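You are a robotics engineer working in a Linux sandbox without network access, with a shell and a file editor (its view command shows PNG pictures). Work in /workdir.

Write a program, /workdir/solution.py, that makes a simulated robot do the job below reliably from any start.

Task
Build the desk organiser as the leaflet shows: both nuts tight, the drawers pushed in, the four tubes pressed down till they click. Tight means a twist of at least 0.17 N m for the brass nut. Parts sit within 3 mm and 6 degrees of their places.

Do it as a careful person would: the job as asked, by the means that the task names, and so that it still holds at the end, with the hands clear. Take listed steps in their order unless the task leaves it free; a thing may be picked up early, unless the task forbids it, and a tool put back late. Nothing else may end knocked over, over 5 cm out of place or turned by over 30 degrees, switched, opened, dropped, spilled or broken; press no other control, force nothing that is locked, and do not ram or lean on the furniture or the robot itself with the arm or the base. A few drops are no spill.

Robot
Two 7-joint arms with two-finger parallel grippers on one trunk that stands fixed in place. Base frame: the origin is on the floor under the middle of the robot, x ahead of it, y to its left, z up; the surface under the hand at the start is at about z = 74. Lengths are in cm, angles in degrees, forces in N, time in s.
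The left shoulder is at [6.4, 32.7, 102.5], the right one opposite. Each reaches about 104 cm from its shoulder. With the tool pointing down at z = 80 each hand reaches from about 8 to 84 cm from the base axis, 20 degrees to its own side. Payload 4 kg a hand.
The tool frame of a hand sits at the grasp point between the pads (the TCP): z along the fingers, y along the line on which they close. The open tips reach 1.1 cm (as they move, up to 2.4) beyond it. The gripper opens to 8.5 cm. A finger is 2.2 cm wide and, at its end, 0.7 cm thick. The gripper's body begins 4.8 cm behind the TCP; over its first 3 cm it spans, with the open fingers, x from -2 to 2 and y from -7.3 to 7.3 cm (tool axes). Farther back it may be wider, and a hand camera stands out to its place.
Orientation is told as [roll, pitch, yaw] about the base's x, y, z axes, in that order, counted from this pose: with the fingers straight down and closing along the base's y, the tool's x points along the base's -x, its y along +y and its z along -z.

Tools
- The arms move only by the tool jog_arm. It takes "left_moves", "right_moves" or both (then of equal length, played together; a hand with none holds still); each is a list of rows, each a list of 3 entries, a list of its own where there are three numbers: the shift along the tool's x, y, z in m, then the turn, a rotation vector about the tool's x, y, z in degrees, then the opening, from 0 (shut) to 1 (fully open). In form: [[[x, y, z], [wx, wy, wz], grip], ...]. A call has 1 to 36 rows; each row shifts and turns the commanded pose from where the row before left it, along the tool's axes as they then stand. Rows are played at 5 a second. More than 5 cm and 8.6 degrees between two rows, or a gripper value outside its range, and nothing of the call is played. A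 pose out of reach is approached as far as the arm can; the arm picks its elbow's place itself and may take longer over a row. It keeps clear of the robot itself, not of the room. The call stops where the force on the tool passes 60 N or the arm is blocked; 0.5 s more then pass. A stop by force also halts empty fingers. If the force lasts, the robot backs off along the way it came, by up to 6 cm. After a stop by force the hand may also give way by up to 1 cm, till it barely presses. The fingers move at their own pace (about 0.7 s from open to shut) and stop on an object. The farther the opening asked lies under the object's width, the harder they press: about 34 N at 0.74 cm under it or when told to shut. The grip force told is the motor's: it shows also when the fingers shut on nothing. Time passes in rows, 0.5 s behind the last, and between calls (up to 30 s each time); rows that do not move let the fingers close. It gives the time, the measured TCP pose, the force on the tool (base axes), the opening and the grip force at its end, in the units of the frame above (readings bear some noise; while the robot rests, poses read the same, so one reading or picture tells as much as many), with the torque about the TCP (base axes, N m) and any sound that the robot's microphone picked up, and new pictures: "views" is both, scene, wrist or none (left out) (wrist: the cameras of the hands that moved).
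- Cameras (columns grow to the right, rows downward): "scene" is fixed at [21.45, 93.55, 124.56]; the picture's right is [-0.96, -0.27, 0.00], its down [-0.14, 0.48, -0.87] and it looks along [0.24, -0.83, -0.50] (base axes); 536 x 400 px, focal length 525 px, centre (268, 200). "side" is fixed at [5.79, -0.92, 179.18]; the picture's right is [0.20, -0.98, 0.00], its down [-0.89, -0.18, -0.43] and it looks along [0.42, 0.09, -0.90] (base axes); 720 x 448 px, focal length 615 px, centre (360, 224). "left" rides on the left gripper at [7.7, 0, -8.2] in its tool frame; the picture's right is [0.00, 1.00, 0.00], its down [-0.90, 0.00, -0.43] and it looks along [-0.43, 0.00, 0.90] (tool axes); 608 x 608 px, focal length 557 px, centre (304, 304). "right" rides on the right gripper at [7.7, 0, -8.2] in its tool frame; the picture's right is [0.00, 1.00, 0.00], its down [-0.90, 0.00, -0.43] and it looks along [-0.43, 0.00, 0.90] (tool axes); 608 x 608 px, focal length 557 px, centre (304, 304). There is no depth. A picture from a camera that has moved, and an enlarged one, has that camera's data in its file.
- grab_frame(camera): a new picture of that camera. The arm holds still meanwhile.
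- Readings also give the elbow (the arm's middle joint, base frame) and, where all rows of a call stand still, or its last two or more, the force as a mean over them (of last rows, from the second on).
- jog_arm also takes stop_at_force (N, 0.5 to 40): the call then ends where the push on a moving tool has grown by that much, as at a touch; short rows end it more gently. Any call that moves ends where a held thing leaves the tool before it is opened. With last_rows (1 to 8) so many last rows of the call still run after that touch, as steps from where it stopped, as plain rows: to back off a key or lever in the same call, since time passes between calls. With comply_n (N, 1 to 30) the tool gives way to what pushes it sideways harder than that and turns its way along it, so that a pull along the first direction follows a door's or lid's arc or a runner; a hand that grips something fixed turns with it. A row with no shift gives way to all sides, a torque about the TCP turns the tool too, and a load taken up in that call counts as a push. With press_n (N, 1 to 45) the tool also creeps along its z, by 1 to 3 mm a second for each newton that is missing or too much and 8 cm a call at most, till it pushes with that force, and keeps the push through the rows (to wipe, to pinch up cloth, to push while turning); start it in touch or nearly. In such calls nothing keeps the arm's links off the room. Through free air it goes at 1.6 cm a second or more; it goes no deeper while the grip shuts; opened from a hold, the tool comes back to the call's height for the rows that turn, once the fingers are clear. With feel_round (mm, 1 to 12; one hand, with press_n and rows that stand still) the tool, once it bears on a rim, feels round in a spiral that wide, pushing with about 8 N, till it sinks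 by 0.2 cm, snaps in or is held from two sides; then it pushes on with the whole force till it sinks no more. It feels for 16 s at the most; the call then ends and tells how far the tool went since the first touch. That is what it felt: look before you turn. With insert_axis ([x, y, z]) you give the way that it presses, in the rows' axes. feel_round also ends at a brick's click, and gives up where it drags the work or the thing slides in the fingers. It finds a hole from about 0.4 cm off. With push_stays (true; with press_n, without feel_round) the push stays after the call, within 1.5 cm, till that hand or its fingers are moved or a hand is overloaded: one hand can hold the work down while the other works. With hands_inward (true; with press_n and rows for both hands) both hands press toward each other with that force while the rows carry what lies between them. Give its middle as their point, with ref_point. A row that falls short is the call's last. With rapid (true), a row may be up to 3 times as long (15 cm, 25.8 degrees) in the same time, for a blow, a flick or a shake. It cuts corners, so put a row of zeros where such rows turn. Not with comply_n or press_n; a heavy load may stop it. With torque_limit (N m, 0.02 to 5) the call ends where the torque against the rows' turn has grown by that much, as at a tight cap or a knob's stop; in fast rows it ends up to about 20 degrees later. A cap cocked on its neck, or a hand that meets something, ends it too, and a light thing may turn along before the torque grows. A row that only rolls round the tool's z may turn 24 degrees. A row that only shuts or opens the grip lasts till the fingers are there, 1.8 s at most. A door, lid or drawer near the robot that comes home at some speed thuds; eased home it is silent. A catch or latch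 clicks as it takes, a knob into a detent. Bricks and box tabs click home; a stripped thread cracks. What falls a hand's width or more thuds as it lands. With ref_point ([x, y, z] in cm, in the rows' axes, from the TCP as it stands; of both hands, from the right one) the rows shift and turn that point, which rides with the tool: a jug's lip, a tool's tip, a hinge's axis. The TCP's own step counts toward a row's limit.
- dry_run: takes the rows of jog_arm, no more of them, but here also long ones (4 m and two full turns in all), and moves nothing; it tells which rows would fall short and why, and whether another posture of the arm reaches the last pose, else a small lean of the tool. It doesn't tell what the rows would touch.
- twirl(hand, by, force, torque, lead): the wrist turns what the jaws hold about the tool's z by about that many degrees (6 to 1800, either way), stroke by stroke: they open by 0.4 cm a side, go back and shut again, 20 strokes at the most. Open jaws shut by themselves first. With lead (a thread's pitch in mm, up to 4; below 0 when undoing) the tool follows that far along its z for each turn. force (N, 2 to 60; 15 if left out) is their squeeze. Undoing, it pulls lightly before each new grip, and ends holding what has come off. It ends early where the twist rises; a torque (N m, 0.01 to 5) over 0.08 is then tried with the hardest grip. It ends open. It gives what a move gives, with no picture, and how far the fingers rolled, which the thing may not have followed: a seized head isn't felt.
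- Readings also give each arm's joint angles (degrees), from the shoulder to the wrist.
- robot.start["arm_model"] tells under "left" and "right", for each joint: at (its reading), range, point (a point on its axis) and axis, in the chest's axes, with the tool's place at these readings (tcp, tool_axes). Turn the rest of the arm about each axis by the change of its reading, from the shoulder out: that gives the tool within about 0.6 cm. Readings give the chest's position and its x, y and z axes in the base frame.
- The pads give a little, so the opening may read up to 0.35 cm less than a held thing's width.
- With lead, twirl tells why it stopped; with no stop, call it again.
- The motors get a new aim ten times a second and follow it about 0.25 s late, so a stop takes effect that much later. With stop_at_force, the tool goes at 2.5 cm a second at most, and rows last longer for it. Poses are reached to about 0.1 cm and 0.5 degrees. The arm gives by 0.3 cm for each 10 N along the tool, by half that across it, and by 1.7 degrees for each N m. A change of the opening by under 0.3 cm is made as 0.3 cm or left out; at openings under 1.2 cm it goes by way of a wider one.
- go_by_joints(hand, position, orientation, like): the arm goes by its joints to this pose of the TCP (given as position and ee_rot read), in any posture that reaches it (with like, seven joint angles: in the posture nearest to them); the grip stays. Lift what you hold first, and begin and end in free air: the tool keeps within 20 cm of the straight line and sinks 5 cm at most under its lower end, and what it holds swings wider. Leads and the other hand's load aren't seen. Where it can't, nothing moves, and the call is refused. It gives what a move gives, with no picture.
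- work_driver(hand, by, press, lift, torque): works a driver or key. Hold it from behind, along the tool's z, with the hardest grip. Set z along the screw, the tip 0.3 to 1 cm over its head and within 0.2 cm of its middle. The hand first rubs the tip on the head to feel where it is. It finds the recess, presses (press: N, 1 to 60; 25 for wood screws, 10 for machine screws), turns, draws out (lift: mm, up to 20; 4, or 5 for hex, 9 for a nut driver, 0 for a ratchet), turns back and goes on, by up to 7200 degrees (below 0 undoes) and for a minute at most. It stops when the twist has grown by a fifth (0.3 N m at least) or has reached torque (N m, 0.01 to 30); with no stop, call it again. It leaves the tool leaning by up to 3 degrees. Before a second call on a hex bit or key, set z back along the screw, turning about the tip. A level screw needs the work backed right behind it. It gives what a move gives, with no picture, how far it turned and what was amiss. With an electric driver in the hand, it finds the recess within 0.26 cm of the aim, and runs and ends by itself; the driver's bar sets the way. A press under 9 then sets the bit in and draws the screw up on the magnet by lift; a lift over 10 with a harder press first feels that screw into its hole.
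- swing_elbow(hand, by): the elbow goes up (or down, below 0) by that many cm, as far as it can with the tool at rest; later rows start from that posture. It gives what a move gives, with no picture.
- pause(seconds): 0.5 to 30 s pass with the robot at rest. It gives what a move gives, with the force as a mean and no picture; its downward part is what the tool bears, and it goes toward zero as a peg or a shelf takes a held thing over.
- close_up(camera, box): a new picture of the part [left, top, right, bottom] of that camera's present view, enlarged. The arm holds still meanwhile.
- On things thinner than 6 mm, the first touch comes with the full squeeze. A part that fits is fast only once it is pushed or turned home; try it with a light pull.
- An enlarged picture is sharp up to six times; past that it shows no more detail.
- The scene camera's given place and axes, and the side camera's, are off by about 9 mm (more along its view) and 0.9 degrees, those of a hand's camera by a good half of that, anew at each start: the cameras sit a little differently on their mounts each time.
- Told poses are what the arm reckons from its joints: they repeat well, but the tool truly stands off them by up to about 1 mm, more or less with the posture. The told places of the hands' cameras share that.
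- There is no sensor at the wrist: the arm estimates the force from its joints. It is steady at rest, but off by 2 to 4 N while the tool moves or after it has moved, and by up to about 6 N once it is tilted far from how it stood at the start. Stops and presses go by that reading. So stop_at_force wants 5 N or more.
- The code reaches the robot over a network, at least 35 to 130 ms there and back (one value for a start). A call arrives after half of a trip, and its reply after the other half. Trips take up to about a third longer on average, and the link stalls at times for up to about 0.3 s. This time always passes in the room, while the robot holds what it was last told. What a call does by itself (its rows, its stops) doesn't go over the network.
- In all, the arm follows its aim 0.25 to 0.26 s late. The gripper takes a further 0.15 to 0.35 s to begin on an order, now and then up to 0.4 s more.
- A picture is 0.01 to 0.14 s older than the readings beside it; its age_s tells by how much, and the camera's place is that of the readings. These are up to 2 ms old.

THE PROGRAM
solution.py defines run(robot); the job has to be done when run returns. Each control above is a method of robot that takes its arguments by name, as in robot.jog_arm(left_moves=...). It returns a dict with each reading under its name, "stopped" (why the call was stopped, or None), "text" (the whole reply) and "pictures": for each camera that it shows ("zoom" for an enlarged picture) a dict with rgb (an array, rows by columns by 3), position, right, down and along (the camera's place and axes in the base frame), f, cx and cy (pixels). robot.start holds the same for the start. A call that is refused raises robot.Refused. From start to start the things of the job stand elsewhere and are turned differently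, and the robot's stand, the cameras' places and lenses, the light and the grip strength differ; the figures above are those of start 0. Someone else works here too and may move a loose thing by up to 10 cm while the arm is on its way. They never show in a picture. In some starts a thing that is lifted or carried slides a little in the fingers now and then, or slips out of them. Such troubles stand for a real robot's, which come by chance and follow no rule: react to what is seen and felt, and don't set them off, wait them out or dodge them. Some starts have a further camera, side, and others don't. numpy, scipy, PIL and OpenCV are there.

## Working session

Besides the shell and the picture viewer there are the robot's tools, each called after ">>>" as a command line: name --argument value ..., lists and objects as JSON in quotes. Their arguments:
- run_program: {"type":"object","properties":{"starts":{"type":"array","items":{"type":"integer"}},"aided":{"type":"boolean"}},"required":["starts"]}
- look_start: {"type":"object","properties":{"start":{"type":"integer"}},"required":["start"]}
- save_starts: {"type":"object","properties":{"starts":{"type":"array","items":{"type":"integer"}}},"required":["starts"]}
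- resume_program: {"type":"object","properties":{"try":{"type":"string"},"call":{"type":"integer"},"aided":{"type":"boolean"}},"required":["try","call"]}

Start 0 reads:
t: 0.0
left_position: [44.46, 31.25, 109.65]
left_ee_rot: [0.0, 0.0, 0.1]
left_force: [0.0, 0.0, 0.0]
left_ft_torque: [0.0, 0.0, 0.0]
left_width: 8.53
left_finger_force: 0.1
left_joint angles: [128.9, -43.7, 74.1, 87.7, 42.9, 102.5, 131.0]
left_elbow: [24.69, 54.7, 133.31]
right_position: [45.39, -7.41, 107.45]
right_ee_rot: [0.0, 0.0, 0.0]
right_force: [0.0, 0.0, 0.0]
right_ft_torque: [0.0, 0.0, 0.0]
right_width: 8.53
right_finger_force: 0.1
right_joint angles: [21.2, 23.2, -18.4, 73.3, 7.1, 84.7, 141.1]
right_elbow: [21.52, -27.6, 141.21]
chest position: [-0.01, -0.01, 102.47]
chest axes: [[1.0, 0.0004, 0.0], [-0.0004, 1.0, 0.0], [0.0, 0.0, 1.0]]
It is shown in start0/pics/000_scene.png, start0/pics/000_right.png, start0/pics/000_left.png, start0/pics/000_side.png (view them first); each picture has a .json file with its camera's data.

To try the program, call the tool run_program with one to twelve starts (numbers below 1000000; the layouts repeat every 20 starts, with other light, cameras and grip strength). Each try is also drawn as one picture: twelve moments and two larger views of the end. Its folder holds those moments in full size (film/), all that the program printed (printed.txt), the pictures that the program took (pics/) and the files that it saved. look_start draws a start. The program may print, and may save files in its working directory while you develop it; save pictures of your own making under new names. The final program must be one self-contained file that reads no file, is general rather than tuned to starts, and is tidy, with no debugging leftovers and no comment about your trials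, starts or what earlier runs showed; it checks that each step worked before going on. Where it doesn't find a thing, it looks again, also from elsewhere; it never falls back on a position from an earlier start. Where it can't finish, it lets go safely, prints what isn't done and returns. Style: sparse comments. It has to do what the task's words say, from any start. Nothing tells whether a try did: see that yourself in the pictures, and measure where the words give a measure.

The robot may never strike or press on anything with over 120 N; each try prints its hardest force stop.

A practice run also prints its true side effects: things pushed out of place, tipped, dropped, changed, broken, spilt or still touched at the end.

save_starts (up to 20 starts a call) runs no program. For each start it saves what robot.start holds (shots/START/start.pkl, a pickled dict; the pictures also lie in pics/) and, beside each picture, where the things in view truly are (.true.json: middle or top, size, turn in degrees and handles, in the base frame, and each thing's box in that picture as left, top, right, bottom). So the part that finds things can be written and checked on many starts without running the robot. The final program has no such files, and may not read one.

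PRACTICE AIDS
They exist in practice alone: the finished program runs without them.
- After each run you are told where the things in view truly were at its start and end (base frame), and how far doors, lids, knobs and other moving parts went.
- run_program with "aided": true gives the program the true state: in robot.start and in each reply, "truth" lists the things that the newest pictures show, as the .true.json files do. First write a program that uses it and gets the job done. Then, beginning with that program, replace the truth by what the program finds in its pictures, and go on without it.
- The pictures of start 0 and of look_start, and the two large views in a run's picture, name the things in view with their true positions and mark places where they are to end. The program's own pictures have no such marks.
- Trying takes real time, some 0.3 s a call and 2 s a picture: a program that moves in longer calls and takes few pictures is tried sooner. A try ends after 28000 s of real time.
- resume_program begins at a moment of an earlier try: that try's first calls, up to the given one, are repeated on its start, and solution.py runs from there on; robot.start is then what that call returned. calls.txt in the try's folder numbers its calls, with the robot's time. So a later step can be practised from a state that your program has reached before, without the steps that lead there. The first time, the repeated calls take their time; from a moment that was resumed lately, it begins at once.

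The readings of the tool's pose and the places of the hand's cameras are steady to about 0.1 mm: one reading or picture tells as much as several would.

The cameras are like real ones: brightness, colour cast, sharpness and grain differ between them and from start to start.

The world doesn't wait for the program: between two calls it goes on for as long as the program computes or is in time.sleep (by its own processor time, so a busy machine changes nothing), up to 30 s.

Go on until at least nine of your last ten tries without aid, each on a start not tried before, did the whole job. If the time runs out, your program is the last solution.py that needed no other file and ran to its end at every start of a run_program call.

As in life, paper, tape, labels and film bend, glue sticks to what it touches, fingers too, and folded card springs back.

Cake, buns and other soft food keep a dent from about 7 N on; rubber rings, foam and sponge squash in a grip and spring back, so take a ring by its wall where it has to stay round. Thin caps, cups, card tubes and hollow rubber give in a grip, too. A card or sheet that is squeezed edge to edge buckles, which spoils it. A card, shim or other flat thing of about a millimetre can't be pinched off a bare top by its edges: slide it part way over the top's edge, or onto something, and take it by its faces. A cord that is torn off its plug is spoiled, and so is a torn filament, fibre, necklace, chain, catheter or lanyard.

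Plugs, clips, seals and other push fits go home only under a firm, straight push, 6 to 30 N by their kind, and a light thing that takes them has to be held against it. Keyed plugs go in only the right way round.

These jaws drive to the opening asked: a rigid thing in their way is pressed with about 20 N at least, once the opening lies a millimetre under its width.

```bash
cd /workdir; ls -laR . | head -60; cat start0/pics/*.json; nproc; free -g; python3 -V; pip list 2>/dev/null | head -50
```

```text
.:
total 16
drwxr-xr-x  4 agent agent 4096 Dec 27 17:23 .
drwxr-xr-x 22 root  root  4096 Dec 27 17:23 ..
drwxr-xr-x  2 agent agent 4096 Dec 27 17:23 pics
drwxr-xr-x  3 agent agent 4096 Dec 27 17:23 start0

./pics:
total 8
drwxr-xr-x 2 agent agent 4096 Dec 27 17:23 .
drwxr-xr-x 4 agent agent 4096 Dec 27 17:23 ..

./start0:
total 12
drwxr-xr-x 3 agent agent 4096 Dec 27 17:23 .
drwxr-xr-x 4 agent agent 4096 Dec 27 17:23 ..
drwxr-xr-x 2 agent agent 4096 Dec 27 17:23 pics

./start0/pics:
total 1580
drwxr-xr-x 2 agent agent   4096 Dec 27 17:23 .
drwxr-xr-x 3 agent agent   4096 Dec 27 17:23 ..
-rw-r--r-- 1 agent agent    195 Jan  1  1970 000_left.json
-rw-r--r-- 1 agent agent 436927 Jan  1  1970 000_left.png
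-rw-r--r-- 1 agent agent    193 Jan  1  1970 000_right.json
-rw-r--r-- 1 agent agent 372920 Jan  1  1970 000_right.png
-rw-r--r-- 1 agent agent    196 Jan  1  1970 000_scene.json
-rw-r--r-- 1 agent agent 332182 Jan  1  1970 000_scene.png
-rw-r--r-- 1 agent agent    193 Jan  1  1970 000_side.json
-rw-r--r-- 1 agent agent 440139 Jan  1  1970 000_side.png
{"position": [36.71, 31.19, 117.74], "right": [-0.0014, 1.0, -0.0013], "down": [0.9027, 0.0018, 0.4302], "along": [0.4302, -0.0006, -0.9027], "f": 557.3, "cx": 304.0, "cy": 304.0, "age_s": 0.126}{"position": [37.7, -7.43, 115.65], "right": [-0.0008, 1.0, -0.0008], "down": [0.9034, 0.001, 0.4288], "along": [0.4288, -0.0004, -0.9034], "f": 557.3, "cx": 304.0, "cy": 304.0, "age_s": 0.128}{"position": [21.45, 93.55, 124.56], "right": [-0.9616, -0.2746, 0.0], "down": [-0.1365, 0.4779, -0.8677], "along": [0.2382, -0.8344, -0.497], "f": 525.2, "cx": 268.0, "cy": 200.0, "age_s": 0.102}{"position": [5.79, -0.92, 179.18], "right": [0.1986, -0.9801, 0.0], "down": [-0.8855, -0.1794, -0.4285], "along": [0.42, 0.0851, -0.9035], "f": 615.4, "cx": 360.0, "cy": 224.0, "age_s": 0.104}2
               total        used        free      shared  buff/cache   available
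Mem:               3           0           3           0           0           3
Swap:              0           0           0
Python 3.13.15
```

View /workdir/start0/pics/000_scene.png

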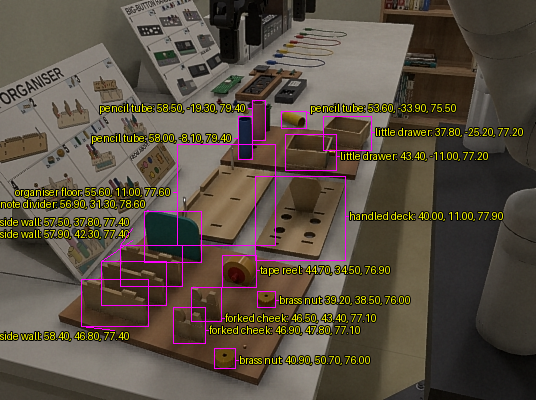

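View /workdir/start0/pics/000_side.png

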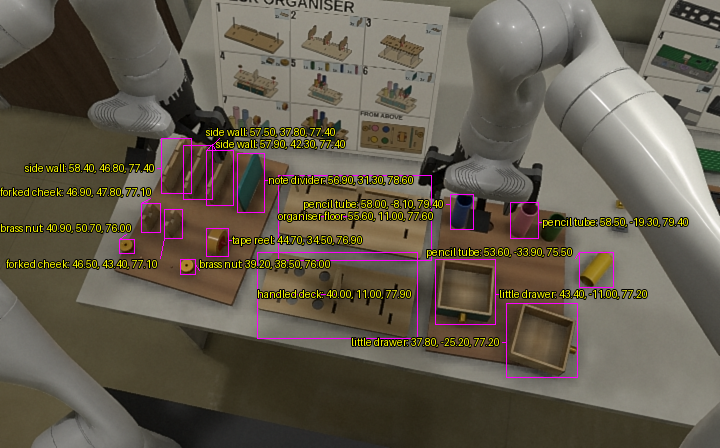

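View /workdir/start0/pics/000_left.png

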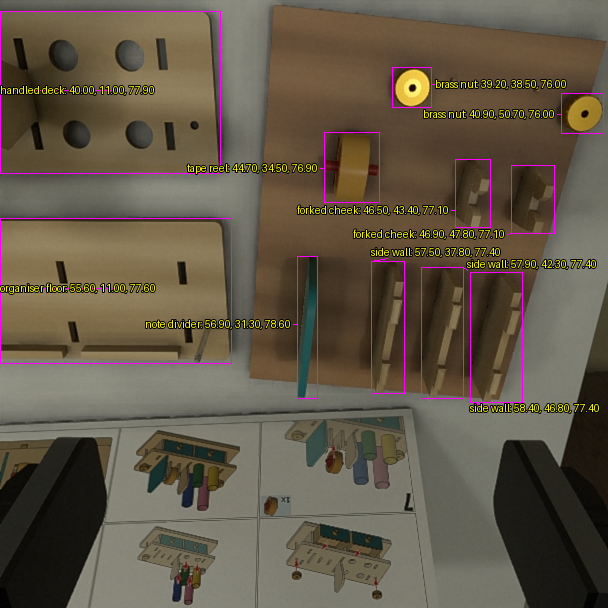

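View /workdir/start0/pics/000_right.png

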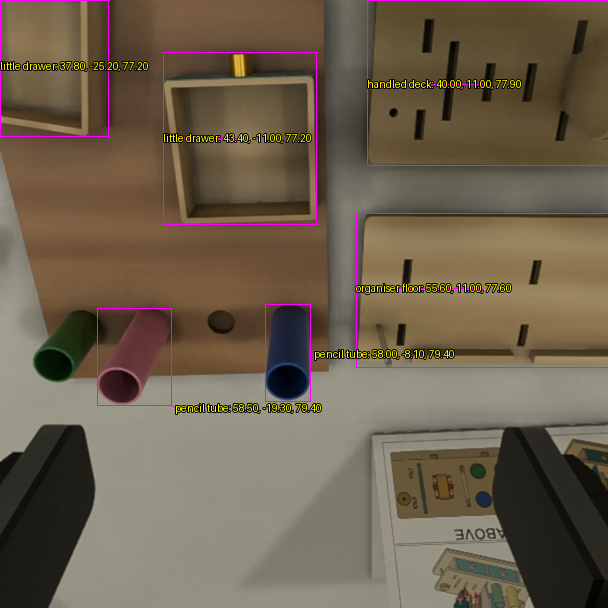

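>>> save_starts --starts '[0,1,2,3,4,5,6,7,8,9,10,11,12,13,14,15,16,17,18,19]'

```text
shots/0: start.pkl, pics/000_scene.true.json, pics/000_right.true.json, pics/000_left.true.json, pics/000_side.true.json
shots/1: start.pkl, pics/000_scene.true.json, pics/000_right.true.json, pics/000_left.true.json, pics/000_side.true.json
shots/2: start.pkl, pics/000_scene.true.json, pics/000_right.true.json, pics/000_left.true.json, pics/000_side.true.json
shots/3: start.pkl, pics/000_scene.true.json, pics/000_right.true.json, pics/000_left.true.json, pics/000_side.true.json
shots/4: start.pkl, pics/000_scene.true.json, pics/000_right.true.json, pics/000_left.true.json, pics/000_side.true.json
shots/5: start.pkl, pics/000_scene.true.json, pics/000_right.true.json, pics/000_left.true.json, pics/000_side.true.json
shots/6: start.pkl, pics/000_scene.true.json, pics/000_right.true.json, pics/000_left.true.json, pics/000_side.true.json
shots/7: start.pkl, pics/000_scene.true.json, pics/000_right.true.json, pics/000_left.true.json, pics/000_side.true.json
shots/8: start.pkl, pics/000_scene.true.json, pics/000_right.true.json, pics/000_left.true.json, pics/000_side.true.json
shots/9: start.pkl, pics/000_scene.true.json, pics/000_right.true.json, pics/000_left.true.json, pics/000_side.true.json
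shots/10: start.pkl, pics/000_scene.true.json, pics/000_right.true.json, pics/000_left.true.json, pics/000_side.true.json
shots/11: start.pkl, pics/000_scene.true.json, pics/000_right.true.json, pics/000_left.true.json, pics/000_side.true.json
shots/12: start.pkl, pics/000_scene.true.json, pics/000_right.true.json, pics/000_left.true.json, pics/000_side.true.json
shots/13: start.pkl, pics/000_scene.true.json, pics/000_right.true.json, pics/000_left.true.json, pics/000_side.true.json
shots/14: start.pkl, pics/000_scene.true.json, pics/000_right.true.json, pics/000_left.true.json, pics/000_side.true.json
shots/15: start.pkl, pics/000_scene.true.json, pics/000_right.true.json, pics/000_left.true.json, pics/000_side.true.json
shots/16: start.pkl, pics/000_scene.true.json, pics/000_right.true.json, pics/000_left.true.json, pics/000_side.true.json
shots/17: start.pkl, pics/000_scene.true.json, pics/000_right.true.json, pics/000_left.true.json, pics/000_side.true.json
shots/18: start.pkl, pics/000_scene.true.json, pics/000_right.true.json, pics/000_left.true.json, pics/000_side.true.json
shots/19: start.pkl, pics/000_scene.true.json, pics/000_right.true.json, pics/000_left.true.json, pics/000_side.true.json
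```

```bash
cd /workdir; python3 -c "
import numpy, scipy, PIL, cv2; print(numpy.__version__, scipy.__version__, PIL.__version__, cv2.__version__)"; python3 -c "import matplotlib; print(matplotlib.__version__)"; python3 -c "import torch" ; python3 -c "import sklearn"; python3 -c "import numba"; which gcc g++ cc
```

```text
2.3.5 1.16.1 12.3.0 4.12.0Traceback (most recent call last):
  File "<string>", line 1, in <module>
    import matplotlib; print(matplotlib.__version__)
    ^^^^^^^^^^^^^^^^^
ModuleNotFoundError: No module named 'matplotlib'
Traceback (most recent call last):
  File "<string>", line 1, in <module>
    import torch
ModuleNotFoundError: No module named 'torch'
Traceback (most recent call last):
  File "<string>", line 1, in <module>
    import sklearn
ModuleNotFoundError: No module named 'sklearn'
Traceback (most recent call last):
  File "<string>", line 1, in <module>
    import numba
ModuleNotFoundError: No module named 'numba'
which: no gcc in (/usr/local/sbin:/usr/local/bin:/usr/sbin:/usr/bin:/sbin:/bin)
which: no g++ in (/usr/local/sbin:/usr/local/bin:/usr/sbin:/usr/bin:/sbin:/bin)
which: no cc in (/usr/local/sbin:/usr/local/bin:/usr/sbin:/usr/bin:/sbin:/bin)
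```

```bash
cd /workdir; ls shots/0 shots/0/pics; cat shots/0/pics/000_side.true.json; echo; python3 -c "
import pickle
s=pickle.load(open('shots/0/start.pkl','rb'))
for k,v in s.items():
    if k=='pictures':
        for c,p in v.items(): print(c,{a:(b.shape if a=='rgb' else b) for a,b in p.items()})
    else: print(k,repr(v))
"
```

```text
shots/0:
pics
start.pkl

shots/0/pics:
000_left.json
000_left.png
000_left.true.json
000_right.json
000_right.png
000_right.true.json
000_scene.json
000_scene.png
000_scene.true.json
000_side.json
000_side.png
000_side.true.json
{"time_s": 0.0, "things": [{"name": "organiser floor", "centre": [55.6, 11.0, 77.6], "size": [27.0, 12.7, 7.3], "yaw": -90.0, "tilt": 0, "foot_top_z": [74.0, 81.3], "box": [278, 175, 431, 260]}, {"name": "handled deck", "centre": [40.0, 11.0, 77.9], "size": [27.0, 11.0, 7.9], "yaw": -90.0, "tilt": 0, "foot_top_z": [74.0, 81.9], "box": [257, 252, 417, 338]}, {"name": "side wall", "centre": [58.4, 46.8, 77.4], "size": [0.6, 10.0, 5.8], "yaw": -95.0, "tilt": 0, "foot_top_z": [74.5, 80.3], "box": [161, 138, 191, 193]}, {"name": "side wall", "centre": [57.9, 42.3, 77.4], "size": [0.6, 10.0, 5.8], "yaw": -95.0, "tilt": 0, "foot_top_z": [74.5, 80.3], "box": [183, 145, 212, 199]}, {"name": "side wall", "centre": [57.5, 37.8, 77.4], "size": [0.6, 10.0, 5.8], "yaw": -95.0, "tilt": 0, "foot_top_z": [74.5, 80.3], "box": [206, 150, 233, 205]}, {"name": "little drawer", "centre": [43.4, -11.0, 77.2], "size": [9.1, 10.4, 3.9], "yaw": -88.0, "tilt": 0, "foot_top_z": [75.3, 79.2], "box": [435, 259, 495, 324]}, {"name": "little drawer", "centre": [37.8, -25.2, 77.2], "size": [9.1, 10.4, 3.9], "yaw": -9.0, "tilt": 0, "foot_top_z": [75.3, 79.2], "box": [506, 303, 577, 377]}, {"name": "forked cheek", "centre": [46.9, 47.8, 77.1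], "size": [0.6, 4.4, 5.2], "yaw": -95.0, "tilt": 0, "foot_top_z": [74.5, 79.7], "box": [141, 203, 160, 232]}, {"name": "forked cheek", "centre": [46.5, 43.4, 77.1], "size": [0.6, 4.4, 5.2], "yaw": -95.0, "tilt": 0, "foot_top_z": [74.5, 79.7], "box": [164, 209, 182, 238]}, {"name": "tape reel", "centre": [44.7, 34.5, 76.9], "size": [3.9, 4.8, 4.8], "yaw": -95.0, "tilt": 0, "foot_top_z": [74.5, 79.3], "box": [206, 228, 228, 256]}, {"name": "note divider", "centre": [56.9, 31.3, 78.6], "size": [0.6, 9.6, 8.3], "yaw": -95.0, "tilt": 0, "foot_top_z": [74.5, 82.8], "box": [237, 153, 264, 212]}, {"name": "brass nut", "centre": [40.9, 50.7, 76.0], "size": [2.4, 2.4, 1.4], "yaw": -67.0, "tilt": 0, "foot_top_z": [75.3, 76.7], "box": [119, 239, 134, 253]}, {"name": "brass nut", "centre": [39.2, 38.5, 76.0], "size": [2.4, 2.4, 1.4], "yaw": -10.0, "tilt": 0, "foot_top_z": [75.3, 76.7], "box": [180, 259, 195, 274]}, {"name": "pencil tube", "centre": [58.5, -19.3, 79.4], "size": [3.0, 3.0, 9.8], "yaw": 92.0, "tilt": 0, "foot_top_z": [74.5, 84.3], "box": [510, 202, 538, 238]}, {"name": "pencil tube", "centre": [58.0, -8.1, 79.4], "size": [3.0, 3.0, 9.8], "yaw": 92.0, "tilt": 0, "foot_top_z": [74.5, 84.3], "box": [450, 194, 473, 229]}, {"name": "pencil tube", "centre": [53.6, -33.9, 75.5], "size": [3.0, 3.0, 6.8], "yaw": 149.0, "tilt": 91, "foot_top_z": [73.9, 77.0], "box": [579, 252, 613, 287]}]}
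stopped None
text 't: 0.0\nleft_position: [44.46, 31.25, 109.65]\nleft_ee_rot: [0.0, 0.0, 0.1]\nleft_force: [0.0, 0.0, 0.0]\nleft_ft_torque: [0.0, 0.0, 0.0]\nleft_width: 8.53\nleft_finger_force: 0.1\nleft_joint angles: [128.9, -43.7, 74.1, 87.7, 42.9, 102.5, 131.0]\nleft_elbow: [24.69, 54.7, 133.31]\nright_position: [45.39, -7.41, 107.45]\nright_ee_rot: [0.0, 0.0, 0.0]\nright_force: [0.0, 0.0, 0.0]\nright_ft_torque: [0.0, 0.0, 0.0]\nright_width: 8.53\nright_finger_force: 0.1\nright_joint angles: [21.2, 23.2, -18.4, 73.3, 7.1, 84.7, 141.1]\nright_elbow: [21.52, -27.6, 141.21]\nchest position: [-0.01, -0.01, 102.47]\nchest axes: [[1.0, 0.0004, 0.0], [-0.0004, 1.0, 0.0], [0.0, 0.0, 1.0]]'
t 0.0
left_position [44.46, 31.25, 109.65]
left_ee_rot [0.0, 0.0, 0.1]
left_force [0.0, 0.0, 0.0]
left_ft_torque [0.0, 0.0, 0.0]
left_width 8.53
left_finger_force 0.1
left_joint angles [128.9, -43.7, 74.1, 87.7, 42.9, 102.5, 131.0]
left_elbow [24.69, 54.7, 133.31]
right_position [45.39, -7.41, 107.45]
right_ee_rot [0.0, 0.0, 0.0]
right_force [0.0, 0.0, 0.0]
right_ft_torque [0.0, 0.0, 0.0]
right_width 8.53
right_finger_force 0.1
right_joint angles [21.2, 23.2, -18.4, 73.3, 7.1, 84.7, 141.1]
right_elbow [21.52, -27.6, 141.21]
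chest position [-0.01, -0.01, 102.47]
chest axes [[1.0, 0.0004, 0.0], [-0.0004, 1.0, 0.0], [0.0, 0.0, 1.0]]
scene {'position': array([ 21.45,  93.55, 124.56]), 'right': array([-0.9616, -0.2746,  0.    ]), 'down': array([-0.1365,  0.4779, -0.8677]), 'along': array([ 0.2382, -0.8344, -0.497 ]), 'f': 525.2, 'cx': 268.0, 'cy': 200.0, 'age_s': 0.102, 'rgb': (400, 536, 3)}
right {'position': array([ 37.7 ,  -7.43, 115.65]), 'right': array([-8.e-04,  1.e+00, -8.e-04]), 'down': array([0.9034, 0.001 , 0.4288]), 'along': array([ 4.288e-01, -4.000e-04, -9.034e-01]), 'f': 557.3, 'cx': 304.0, 'cy': 304.0, 'age_s': 0.128, 'rgb': (608, 608, 3)}
left {'position': array([ 36.71,  31.19, 117.74]), 'right': array([-0.0014,  1.    , -0.0013]), 'down': array([0.9027, 0.0018, 0.4302]), 'along': array([ 4.302e-01, -6.000e-04, -9.027e-01]), 'f': 557.3, 'cx': 304.0, 'cy': 304.0, 'age_s': 0.126, 'rgb': (608, 608, 3)}
side {'position': array([  5.79,  -0.92, 179.18]), 'right': array([ 0.1986, -0.9801,  0.    ]), 'down': array([-0.8855, -0.1794, -0.4285]), 'along': array([ 0.42  ,  0.0851, -0.9035]), 'f': 615.4, 'cx': 360.0, 'cy': 224.0, 'age_s': 0.104, 'rgb': (448, 720, 3)}
arm_model {'left': {'at': [128.88, -43.69, 74.09, 87.69, 42.91, 102.55, 131.01], 'range': [[-175.0, 175.0], [-126.0, 126.0], [-175.0, 175.0], [2.0, 145.0], [-175.0, 175.0], [-117.0, 117.0], [-175.0, 175.0]], 'point': [[6.0, 33.0, -12.84], [6.42, 32.66, 0.0], [16.04, 43.58, 15.21], [24.74, 54.65, 30.85], [37.69, 39.08, 35.82], [44.47, 31.28, 38.13], [44.47, 31.26, 21.39]], 'axis': [[0.0, 0.0, -1.0], [0.7785, -0.6277, 0.0], [0.4336, 0.5377, 0.7231], [0.6499, 0.3693, -0.6643], [0.6412, -0.7357, 0.2183], [0.7538, 0.6571, 0.0002], [0.0008, -0.0007, -1.0]], 'slides': [False, False, False, False, False, False, False], 'tcp': [44.49, 31.25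, 7.18], 'tool_axes': [[-1.0, -0.0012, -0.0008], [-0.0012, 1.0, -0.0007], [0.0008, -0.0007, -1.0]]}, 'right': {'at': [21.25, 23.16, -18.36, 73.3, 7.14, 84.68, 141.14], 'range': [[-175.0, 175.0], [-126.0, 126.0], [-175.0, 175.0], [2.0, 145.0], [-175.0, 175.0], [-117.0, 117.0], [-175.0, 175.0]], 'point': [[6.0, -33.0, -12.84], [6.19, -33.5, 0.0], [14.14, -31.1, 19.34], [21.46, -27.6, 38.76], [37.22, -14.08, 36.9], [45.42, -7.44, 35.91], [45.4, -7.43, 19.16]], 'axis': [[0.0, 0.0, 1.0], [-0.3624, 0.932, 0.0], [-0.3665, -0.1425, -0.9194], [-0.6139, 0.7796, 0.1239], [-0.7749, -0.6251, 0.0934], [-0.6278, 0.7783, 0.0002], [0.0006, 0.0003, 1.0]], 'slides': [False, False, False, False, False, False, False], 'tcp': [45.39, -7.43, 4.96], 'tool_axes': [[-1.0, -0.0005, 0.0006], [-0.0005, 1.0, -0.0003], [-0.0006, -0.0003, -1.0]]}}
```

```bash
cd /workdir; mkdir -p dev tmp; cat > dev/summ.py <<'E'
import json,glob,pickle,sys
for s in range(20):
    st=pickle.load(open(f'shots/{s}/start.pkl','rb'))
    th={}
    for f in glob.glob(f'shots/{s}/pics/*.true.json'):
        for t in json.load(open(f))['things']:
            th[(t['name'],tuple(t['centre']))]=t
    print('==',s,list(st['pictures']),st['left_position'],st['left_ee_rot'],st['right_position'],st['right_ee_rot'],st['chest position'],[ (c,p['f'],p['rgb'].shape[:2]) for c,p in st['pictures'].items()])
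    for k in sorted(th):
        t=th[k]; print('   ',t['name'],t['centre'],t['size'],t['yaw'],t['tilt'],t['foot_top_z'],[ (a,t[a]) for a in t if a not in('name','centre','size','yaw','tilt','foot_top_z','box')] or '')
E
python3 dev/summ.py > tmp/summ.txt; head -130 tmp/summ.txt
```

```text
== 0 ['scene', 'right', 'left', 'side'] [44.46, 31.25, 109.65] [0.0, 0.0, 0.1] [45.39, -7.41, 107.45] [0.0, 0.0, 0.0] [-0.01, -0.01, 102.47] [('scene', 525.2, (400, 536)), ('right', 557.3, (608, 608)), ('left', 557.3, (608, 608)), ('side', 615.4, (448, 720))]
    brass nut [39.2, 38.5, 76.0] [2.4, 2.4, 1.4] -10.0 0 [75.3, 76.7] 
    brass nut [40.9, 50.7, 76.0] [2.4, 2.4, 1.4] -67.0 0 [75.3, 76.7] 
    forked cheek [46.5, 43.4, 77.1] [0.6, 4.4, 5.2] -95.0 0 [74.5, 79.7] 
    forked cheek [46.9, 47.8, 77.1] [0.6, 4.4, 5.2] -95.0 0 [74.5, 79.7] 
    handled deck [40.0, 11.0, 77.9] [27.0, 11.0, 7.9] -90.0 0 [74.0, 81.9] 
    little drawer [37.8, -25.2, 77.2] [9.1, 10.4, 3.9] -9.0 0 [75.3, 79.2] 
    little drawer [43.4, -11.0, 77.2] [9.1, 10.4, 3.9] -88.0 0 [75.3, 79.2] 
    note divider [56.9, 31.3, 78.6] [0.6, 9.6, 8.3] -95.0 0 [74.5, 82.8] 
    organiser floor [55.6, 11.0, 77.6] [27.0, 12.7, 7.3] -90.0 0 [74.0, 81.3] 
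    pencil tube [53.6, -33.9, 75.5] [3.0, 3.0, 6.8] 149.0 91 [73.9, 77.0] 
    pencil tube [58.0, -8.1, 79.4] [3.0, 3.0, 9.8] 92.0 0 [74.5, 84.3] 
    pencil tube [58.5, -19.3, 79.4] [3.0, 3.0, 9.8] 92.0 0 [74.5, 84.3] 
    side wall [57.5, 37.8, 77.4] [0.6, 10.0, 5.8] -95.0 0 [74.5, 80.3] 
    side wall [57.9, 42.3, 77.4] [0.6, 10.0, 5.8] -95.0 0 [74.5, 80.3] 
    side wall [58.4, 46.8, 77.4] [0.6, 10.0, 5.8] -95.0 0 [74.5, 80.3] 
    tape reel [44.7, 34.5, 76.9] [3.9, 4.8, 4.8] -95.0 0 [74.5, 79.3] 
== 1 ['scene', 'right', 'left', 'side'] [49.15, 23.18, 106.02] [0.0, 0.0, 0.0] [49.56, -22.29, 101.04] [0.0, 0.0, 0.1] [0.0, 0.01, 102.48] [('scene', 492.3, (400, 536)), ('right', 557.3, (608, 608)), ('left', 557.3, (608, 608)), ('side', 452.2, (448, 720))]
    brass nut [43.6, 40.1, 76.0] [2.4, 2.4, 1.4] 16.0 0 [75.3, 76.7] 
    brass nut [45.7, 29.5, 76.0] [2.4, 2.4, 1.4] 168.0 0 [75.3, 76.7] 
    forked cheek [49.7, 37.6, 77.1] [0.6, 4.4, 5.2] -89.0 0 [74.5, 79.7] 
    forked cheek [49.8, 33.1, 77.1] [0.6, 4.4, 5.2] -89.0 0 [74.5, 79.7] 
    handled deck [45.0, 1.0, 77.9] [27.0, 11.0, 7.9] -90.0 0 [74.0, 81.9] 
    little drawer [46.0, -23.0, 77.2] [9.1, 10.4, 3.9] -112.0 0 [75.3, 79.2] 
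    little drawer [54.2, -37.5, 77.2] [9.1, 10.4, 3.9] -71.0 0 [75.3, 79.2] 
    note divider [61.6, 22.3, 78.6] [0.6, 9.6, 8.3] -89.0 0 [74.5, 82.8] 
    organiser floor [59.6, -0.5, 77.6] [27.0, 12.7, 7.3] -92.0 0 [74.0, 81.3] 
    pencil tube [64.8, -20.0, 79.4] [3.0, 3.0, 9.8] 92.0 0 [74.5, 84.3] 
    pencil tube [65.0, -25.6, 77.9] [3.0, 3.0, 6.8] 92.0 0 [74.5, 81.3] 
    pencil tube [65.2, -31.2, 79.4] [3.0, 3.0, 9.8] 92.0 0 [74.5, 84.3] 
    side wall [61.2, 37.8, 77.4] [0.6, 10.0, 5.8] -89.0 0 [74.5, 80.3] 
    side wall [61.3, 33.3, 77.4] [0.6, 10.0, 5.8] -89.0 0 [74.5, 80.3] 
    side wall [61.4, 28.8, 77.4] [0.6, 10.0, 5.8] -89.0 0 [74.5, 80.3] 
    tape reel [49.0, 24.1, 76.9] [3.9, 4.8, 4.8] -89.0 0 [74.5, 79.3] 
== 2 ['scene', 'right', 'left', 'side'] [50.62, 19.69, 99.53] [0.0, 0.0, 0.0] [50.65, -19.64, 100.19] [0.0, 0.0, 0.1] [0.01, -0.01, 102.47] [('scene', 549.5, (400, 536)), ('right', 557.3, (608, 608)), ('left', 557.3, (608, 608)), ('side', 615.4, (448, 720))]
    brass nut [47.7, 29.3, 76.0] [2.4, 2.4, 1.4] 93.0 0 [75.3, 76.7] 
    brass nut [48.8, 37.0, 76.0] [2.4, 2.4, 1.4] 84.0 0 [75.3, 76.7] 
    forked cheek [54.9, 36.7, 77.1] [0.6, 4.4, 5.2] -87.0 0 [74.5, 79.7] 
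    forked cheek [55.1, 32.2, 77.1] [0.6, 4.4, 5.2] -87.0 0 [74.5, 79.7] 
    handled deck [50.0, 1.0, 77.9] [27.0, 11.0, 7.9] -90.0 0 [74.0, 81.9] 
    little drawer [52.4, -38.3, 77.2] [9.1, 10.4, 3.9] 106.0 0 [75.3, 79.2] 
    little drawer [55.2, -22.9, 77.2] [9.1, 10.4, 3.9] -86.0 0 [75.3, 79.2] 
    note divider [67.1, 21.7, 78.6] [0.6, 9.6, 8.3] -87.0 0 [74.5, 82.8] 
    organiser floor [65.7, 1.0, 77.6] [27.0, 12.7, 7.3] -90.0 0 [74.0, 81.3] 
    pencil tube [69.7, -19.6, 79.4] [3.0, 3.0, 9.8] 94.0 0 [74.5, 84.3] 
    pencil tube [70.1, -25.2, 77.9] [3.0, 3.0, 6.8] 94.0 0 [74.5, 81.3] 
    pencil tube [70.4, -30.8, 79.4] [3.0, 3.0, 9.8] 94.0 0 [74.5, 84.3] 
    side wall [66.3, 37.2, 77.4] [0.6, 10.0, 5.8] -87.0 0 [74.5, 80.3] 
    side wall [66.6, 32.7, 77.4] [0.6, 10.0, 5.8] -87.0 0 [74.5, 80.3] 
    side wall [66.8, 28.2, 77.4] [0.6, 10.0, 5.8] -87.0 0 [74.5, 80.3] 
    tape reel [54.5, 23.1, 76.9] [3.9, 4.8, 4.8] -87.0 0 [74.5, 79.3] 
== 3 ['scene', 'right', 'left', 'side'] [49.77, 30.23, 103.97] [0.0, -0.1, 0.2] [51.2, -18.15, 102.67] [0.1, 0.0, 0.1] [0.01, 0.0, 102.49] [('scene', 490.4, (400, 536)), ('right', 557.3, (608, 608)), ('left', 557.3, (608, 608)), ('side', 446.1, (448, 720))]
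    brass nut [43.0, 29.9, 76.0] [2.4, 2.4, 1.4] -109.0 0 [75.3, 76.7] 
    brass nut [44.7, 34.6, 76.0] [2.4, 2.4, 1.4] -154.0 0 [75.3, 76.7] 
    forked cheek [49.9, 33.8, 77.1] [0.6, 4.4, 5.2] -97.0 0 [74.5, 79.7] 
    forked cheek [50.5, 38.2, 77.1] [0.6, 4.4, 5.2] -97.0 0 [74.5, 79.7] 
    handled deck [45.0, 1.0, 77.9] [27.0, 11.0, 7.9] -90.0 0 [74.0, 81.9] 
    little drawer [42.2, -23.7, 77.2] [9.1, 10.4, 3.9] -116.0 0 [75.3, 79.2] 
    little drawer [54.3, -37.3, 77.2] [9.1, 10.4, 3.9] -37.0 0 [75.3, 79.2] 
    note divider [60.0, 21.4, 78.6] [0.6, 9.6, 8.3] -97.0 0 [74.5, 82.8] 
    organiser floor [60.6, 1.0, 77.6] [27.0, 12.7, 7.3] -90.0 0 [74.0, 81.3] 
    pencil tube [62.3, -19.4, 79.4] [3.0, 3.0, 9.8] 97.0 0 [74.5, 84.3] 
    pencil tube [63.0, -24.9, 77.9] [3.0, 3.0, 6.8] 97.0 0 [74.5, 81.3] 
    pencil tube [75.9, -29.6, 75.5] [3.0, 3.0, 9.8] 96.0 90 [73.8, 77.2] 
    side wall [60.8, 27.9, 77.4] [0.6, 10.0, 5.8] -97.0 0 [74.5, 80.3] 
    side wall [61.3, 32.4, 77.4] [0.6, 10.0, 5.8] -97.0 0 [74.5, 80.3] 
    side wall [61.9, 36.8, 77.4] [0.6, 10.0, 5.8] -97.0 0 [74.5, 80.3] 
    tape reel [47.8, 24.9, 76.9] [3.9, 4.8, 4.8] -97.0 0 [74.5, 79.3] 
== 4 ['scene', 'right', 'left', 'side'] [41.47, 35.13, 109.89] [0.0, -0.1, 0.0] [37.54, -2.08, 105.89] [0.1, 0.0, 0.1] [0.01, 0.0, 102.47] [('scene', 549.5, (400, 536)), ('right', 557.3, (608, 608)), ('left', 557.3, (608, 608)), ('side', 431.1, (448, 720))]
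    brass nut [39.0, 40.9, 76.0] [2.4, 2.4, 1.4] 91.0 0 [75.3, 76.7] 
    brass nut [40.2, 48.1, 76.0] [2.4, 2.4, 1.4] 108.0 0 [75.3, 76.7] 
    forked cheek [46.3, 48.0, 77.1] [0.6, 4.4, 5.2] -89.0 0 [74.5, 79.7] 
    forked cheek [46.4, 43.5, 77.1] [0.6, 4.4, 5.2] -89.0 0 [74.5, 79.7] 
    handled deck [40.0, 11.0, 77.9] [27.0, 11.0, 7.9] -90.0 0 [74.0, 81.9] 
    little drawer [44.3, -11.4, 77.2] [9.1, 10.4, 3.9] -90.0 0 [75.3, 79.2] 
    little drawer [46.1, -30.1, 77.1] [9.1, 10.4, 3.9] 26.0 12 [73.7, 80.4] 
    note divider [58.1, 32.8, 78.6] [0.6, 9.6, 8.3] -89.0 0 [74.5, 82.8] 
    organiser floor [55.3, 12.4, 77.6] [27.0, 12.7, 7.3] -94.0 0 [74.0, 81.3] 
    pencil tube [59.0, -20.3, 79.4] [3.0, 3.0, 9.8] 90.0 0 [74.5, 84.3] 
    pencil tube [59.0, -14.7, 77.9] [3.0, 3.0, 6.8] 90.0 0 [74.5, 81.3] 
    pencil tube [59.0, -9.1, 79.4] [3.0, 3.0, 9.8] 90.0 0 [74.5, 84.3] 
    side wall [57.8, 48.3, 77.4] [0.6, 10.0, 5.8] -89.0 0 [74.5, 80.3] 
    side wall [57.9, 43.8, 77.4] [0.6, 10.0, 5.8] -89.0 0 [74.5, 80.3] 
    side wall [58.0, 39.3, 77.4] [0.6, 10.0, 5.8] -89.0 0 [74.5, 80.3] 
    tape reel [45.6, 34.5, 76.9] [3.9, 4.8, 4.8] -89.0 0 [74.5, 79.3] 
== 5 ['scene', 'right', 'left', 'side'] [42.83, 16.73, 107.42] [0.0, 0.0, 0.0] [50.46, -20.2, 101.13] [0.0, -0.1, 0.1] [0.0, -0.01, 102.48] [('scene', 549.5, (400, 536)), ('right', 557.3, (608, 608)), ('left', 557.3, (608, 608)), ('side', 541.9, (448, 720))]
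    brass nut [47.5, 37.1, 76.0] [2.4, 2.4, 1.4] 87.0 0 [75.3, 76.7] 
    brass nut [48.2, 41.0, 76.0] [2.4, 2.4, 1.4] -13.0 0 [75.3, 76.7] 
    forked cheek [54.8, 33.3, 77.1] [0.6, 4.4, 5.2] -93.0 0 [74.5, 79.7] 
    forked cheek [55.0, 37.8, 77.1] [0.6, 4.4, 5.2] -93.0 0 [74.5, 79.7] 
    handled deck [49.3, 0.9, 77.9] [27.0, 11.0, 7.9] -95.0 0 [74.0, 81.9] 
    little drawer [54.3, -33.6, 77.2] [9.1, 10.4, 3.9] -90.0 0 [75.3, 79.2] 
    little drawer [54.3, -21.4, 77.2] [9.1, 10.4, 3.9] -90.0 0 [75.3, 79.2] 
    note divider [65.8, 21.8, 78.6] [0.6, 9.6, 8.3] -93.0 0 [74.5, 82.8] 
    organiser floor [64.8, 0.8, 77.6] [27.0, 12.7, 7.3] -88.0 0 [74.0, 81.3] 
    pencil tube [54.0, -43.4, 75.5] [3.0, 3.0, 6.8] 177.0 91 [73.9, 77.0] 
    pencil tube [69.0, -30.3, 79.4] [3.0, 3.0, 9.8] 90.0 0 [74.5, 84.3] 
    pencil tube [69.0, -19.1, 79.4] [3.0, 3.0, 9.8] 90.0 0 [74.5, 84.3] 
    side wall [66.1, 28.3, 77.4] [0.6, 10.0, 5.8] -93.0 0 [74.5, 80.3] 
    side wall [66.3, 32.8, 77.4] [0.6, 10.0, 5.8] -93.0 0 [74.5, 80.3] 
    side wall [66.5, 37.3, 77.4] [0.6, 10.0, 5.8] -93.0 0 [74.5, 80.3] 
    tape reel [53.4, 24.4, 76.9] [3.9, 4.8, 4.8] -93.0 0 [74.5, 79.3] 
== 6 ['scene', 'right', 'left', 'side'] [51.08, 18.45, 101.83] [0.0, 0.1, 0.0] [46.7, -27.79, 108.82] [0.0, -0.1, 0.0] [0.01, -0.02, 102.5] [('scene', 494.7, (400, 536)), ('right', 557.3, (608, 608)), ('left', 557.3, (608, 608)), ('side', 584.8, (448, 720))]
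    brass nut [35.1, 30.1, 76.0] [2.4, 2.4, 1.4] 9.0 0 [75.3, 76.7] 
    brass nut [50.4, 32.2, 75.3] [2.4, 2.4, 1.4] -179.0 90 [73.7, 76.8] 
    forked cheek [40.0, 23.5, 77.1] [0.6, 4.4, 5.2] -90.0 0 [74.5, 79.7] 
    forked cheek [40.0, 28.0, 77.1] [0.6, 4.4, 5.2] -90.0 0 [74.5, 79.7] 
    handled deck [34.9, -7.5, 77.9] [27.0, 11.0, 7.9] -90.0 0 [74.0, 81.9] 
    little drawer [37.2, -47.5, 77.2] [9.1, 10.4, 3.9] 19.0 0 [75.3, 79.2] 
    little drawer [42.2, -31.8, 77.2] [9.1, 10.4, 3.9] 100.0 0 [75.3, 79.2] 
    note divider [51.5, 12.5, 78.6] [0.6, 9.6, 8.3] -90.0 0 [74.5, 82.8] 
    organiser floor [51.4, -8.5, 77.6] [27.0, 12.7, 7.3] -97.0 0 [74.0, 81.3] 
    pencil tube [52.7, -52.8, 75.5] [3.0, 3.0, 6.8] 89.0 90 [73.8, 77.2] 
    pencil tube [54.0, -40.3, 79.4] [3.0, 3.0, 9.8] 90.0 0 [74.5, 84.3] 
    pencil tube [54.0, -29.1, 79.4] [3.0, 3.0, 9.8] 90.0 0 [74.5, 84.3] 
    side wall [51.5, 19.0, 77.4] [0.6, 10.0, 5.8] -90.0 0 [74.5, 80.3] 
    side wall [51.5, 23.5, 77.4] [0.6, 10.0, 5.8] -90.0 0 [74.5, 80.3] 
    side wall [51.5, 28.0, 77.4] [0.6, 10.0, 5.8] -90.0 0 [74.5, 80.3] 
    tape reel [39.0, 14.5, 76.9] [3.9, 4.8, 4.8] -90.0 0 [74.5, 79.3] 
== 7 ['scene', 'right', 'left', 'side'] [44.24, 12.55, 109.24] [0.0, 0.0, 0.0] [47.08, -27.17, 102.41] [0.0, -0.1, 0.0] [-0.01, -0.0, 102.49] [('scene', 544.7, (400, 536)), ('right', 557.3, (608, 608)), ('left', 557.3, (608, 608)), ('side', 615.4, (448, 720))]
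    brass nut [45.1, 27.9, 76.0] [2.4, 2.4, 1.4] -170.0 0 [75.3, 76.7] 
    brass nut [54.1, 23.9, 76.0] [2.4, 2.4, 1.4] 84.0 0 [75.3, 76.7] 
    forked cheek [52.8, 28.3, 77.1] [0.6, 4.4, 5.2] -90.0 0 [74.5, 79.7] 
    forked cheek [52.8, 32.8, 77.1] [0.6, 4.4, 5.2] -90.0 0 [74.5, 79.7] 
    handled deck [45.8, -2.6, 77.9] [27.0, 11.0, 7.9] -93.0 0 [74.0, 81.9] 
    little drawer [47.1, -39.8, 77.2] [9.1, 10.4, 3.9] -15.0 0 [75.3, 79.2] 
    little drawer [49.3, -26.4, 77.2] [9.1, 10.4, 3.9] -90.0 0 [75.3, 79.2] 
    note divider [64.3, 17.3, 78.6] [0.6, 9.6, 8.3] -90.0 0 [74.5, 82.8] 
    organiser floor [59.9, -2.4, 77.6] [27.0, 12.7, 7.3] -90.0 0 [74.0, 81.3] 
    pencil tube [53.2, -49.6, 75.5] [3.0, 3.0, 6.8] -19.0 91 [73.9, 77.0] 
```

```bash
cd /workdir; python3 -c "
from PIL import Image
import os
W=Image.new('RGB',(536*4,400*5))
for s in range(20):
    im=Image.open(f'shots/{s}/pics/000_scene.png').convert('RGB').resize((536,400))
    W.paste(im,((s%4)*536,(s//4)*400))
W.save('tmp/scenes.png')
"
```

```text
(no output)
```

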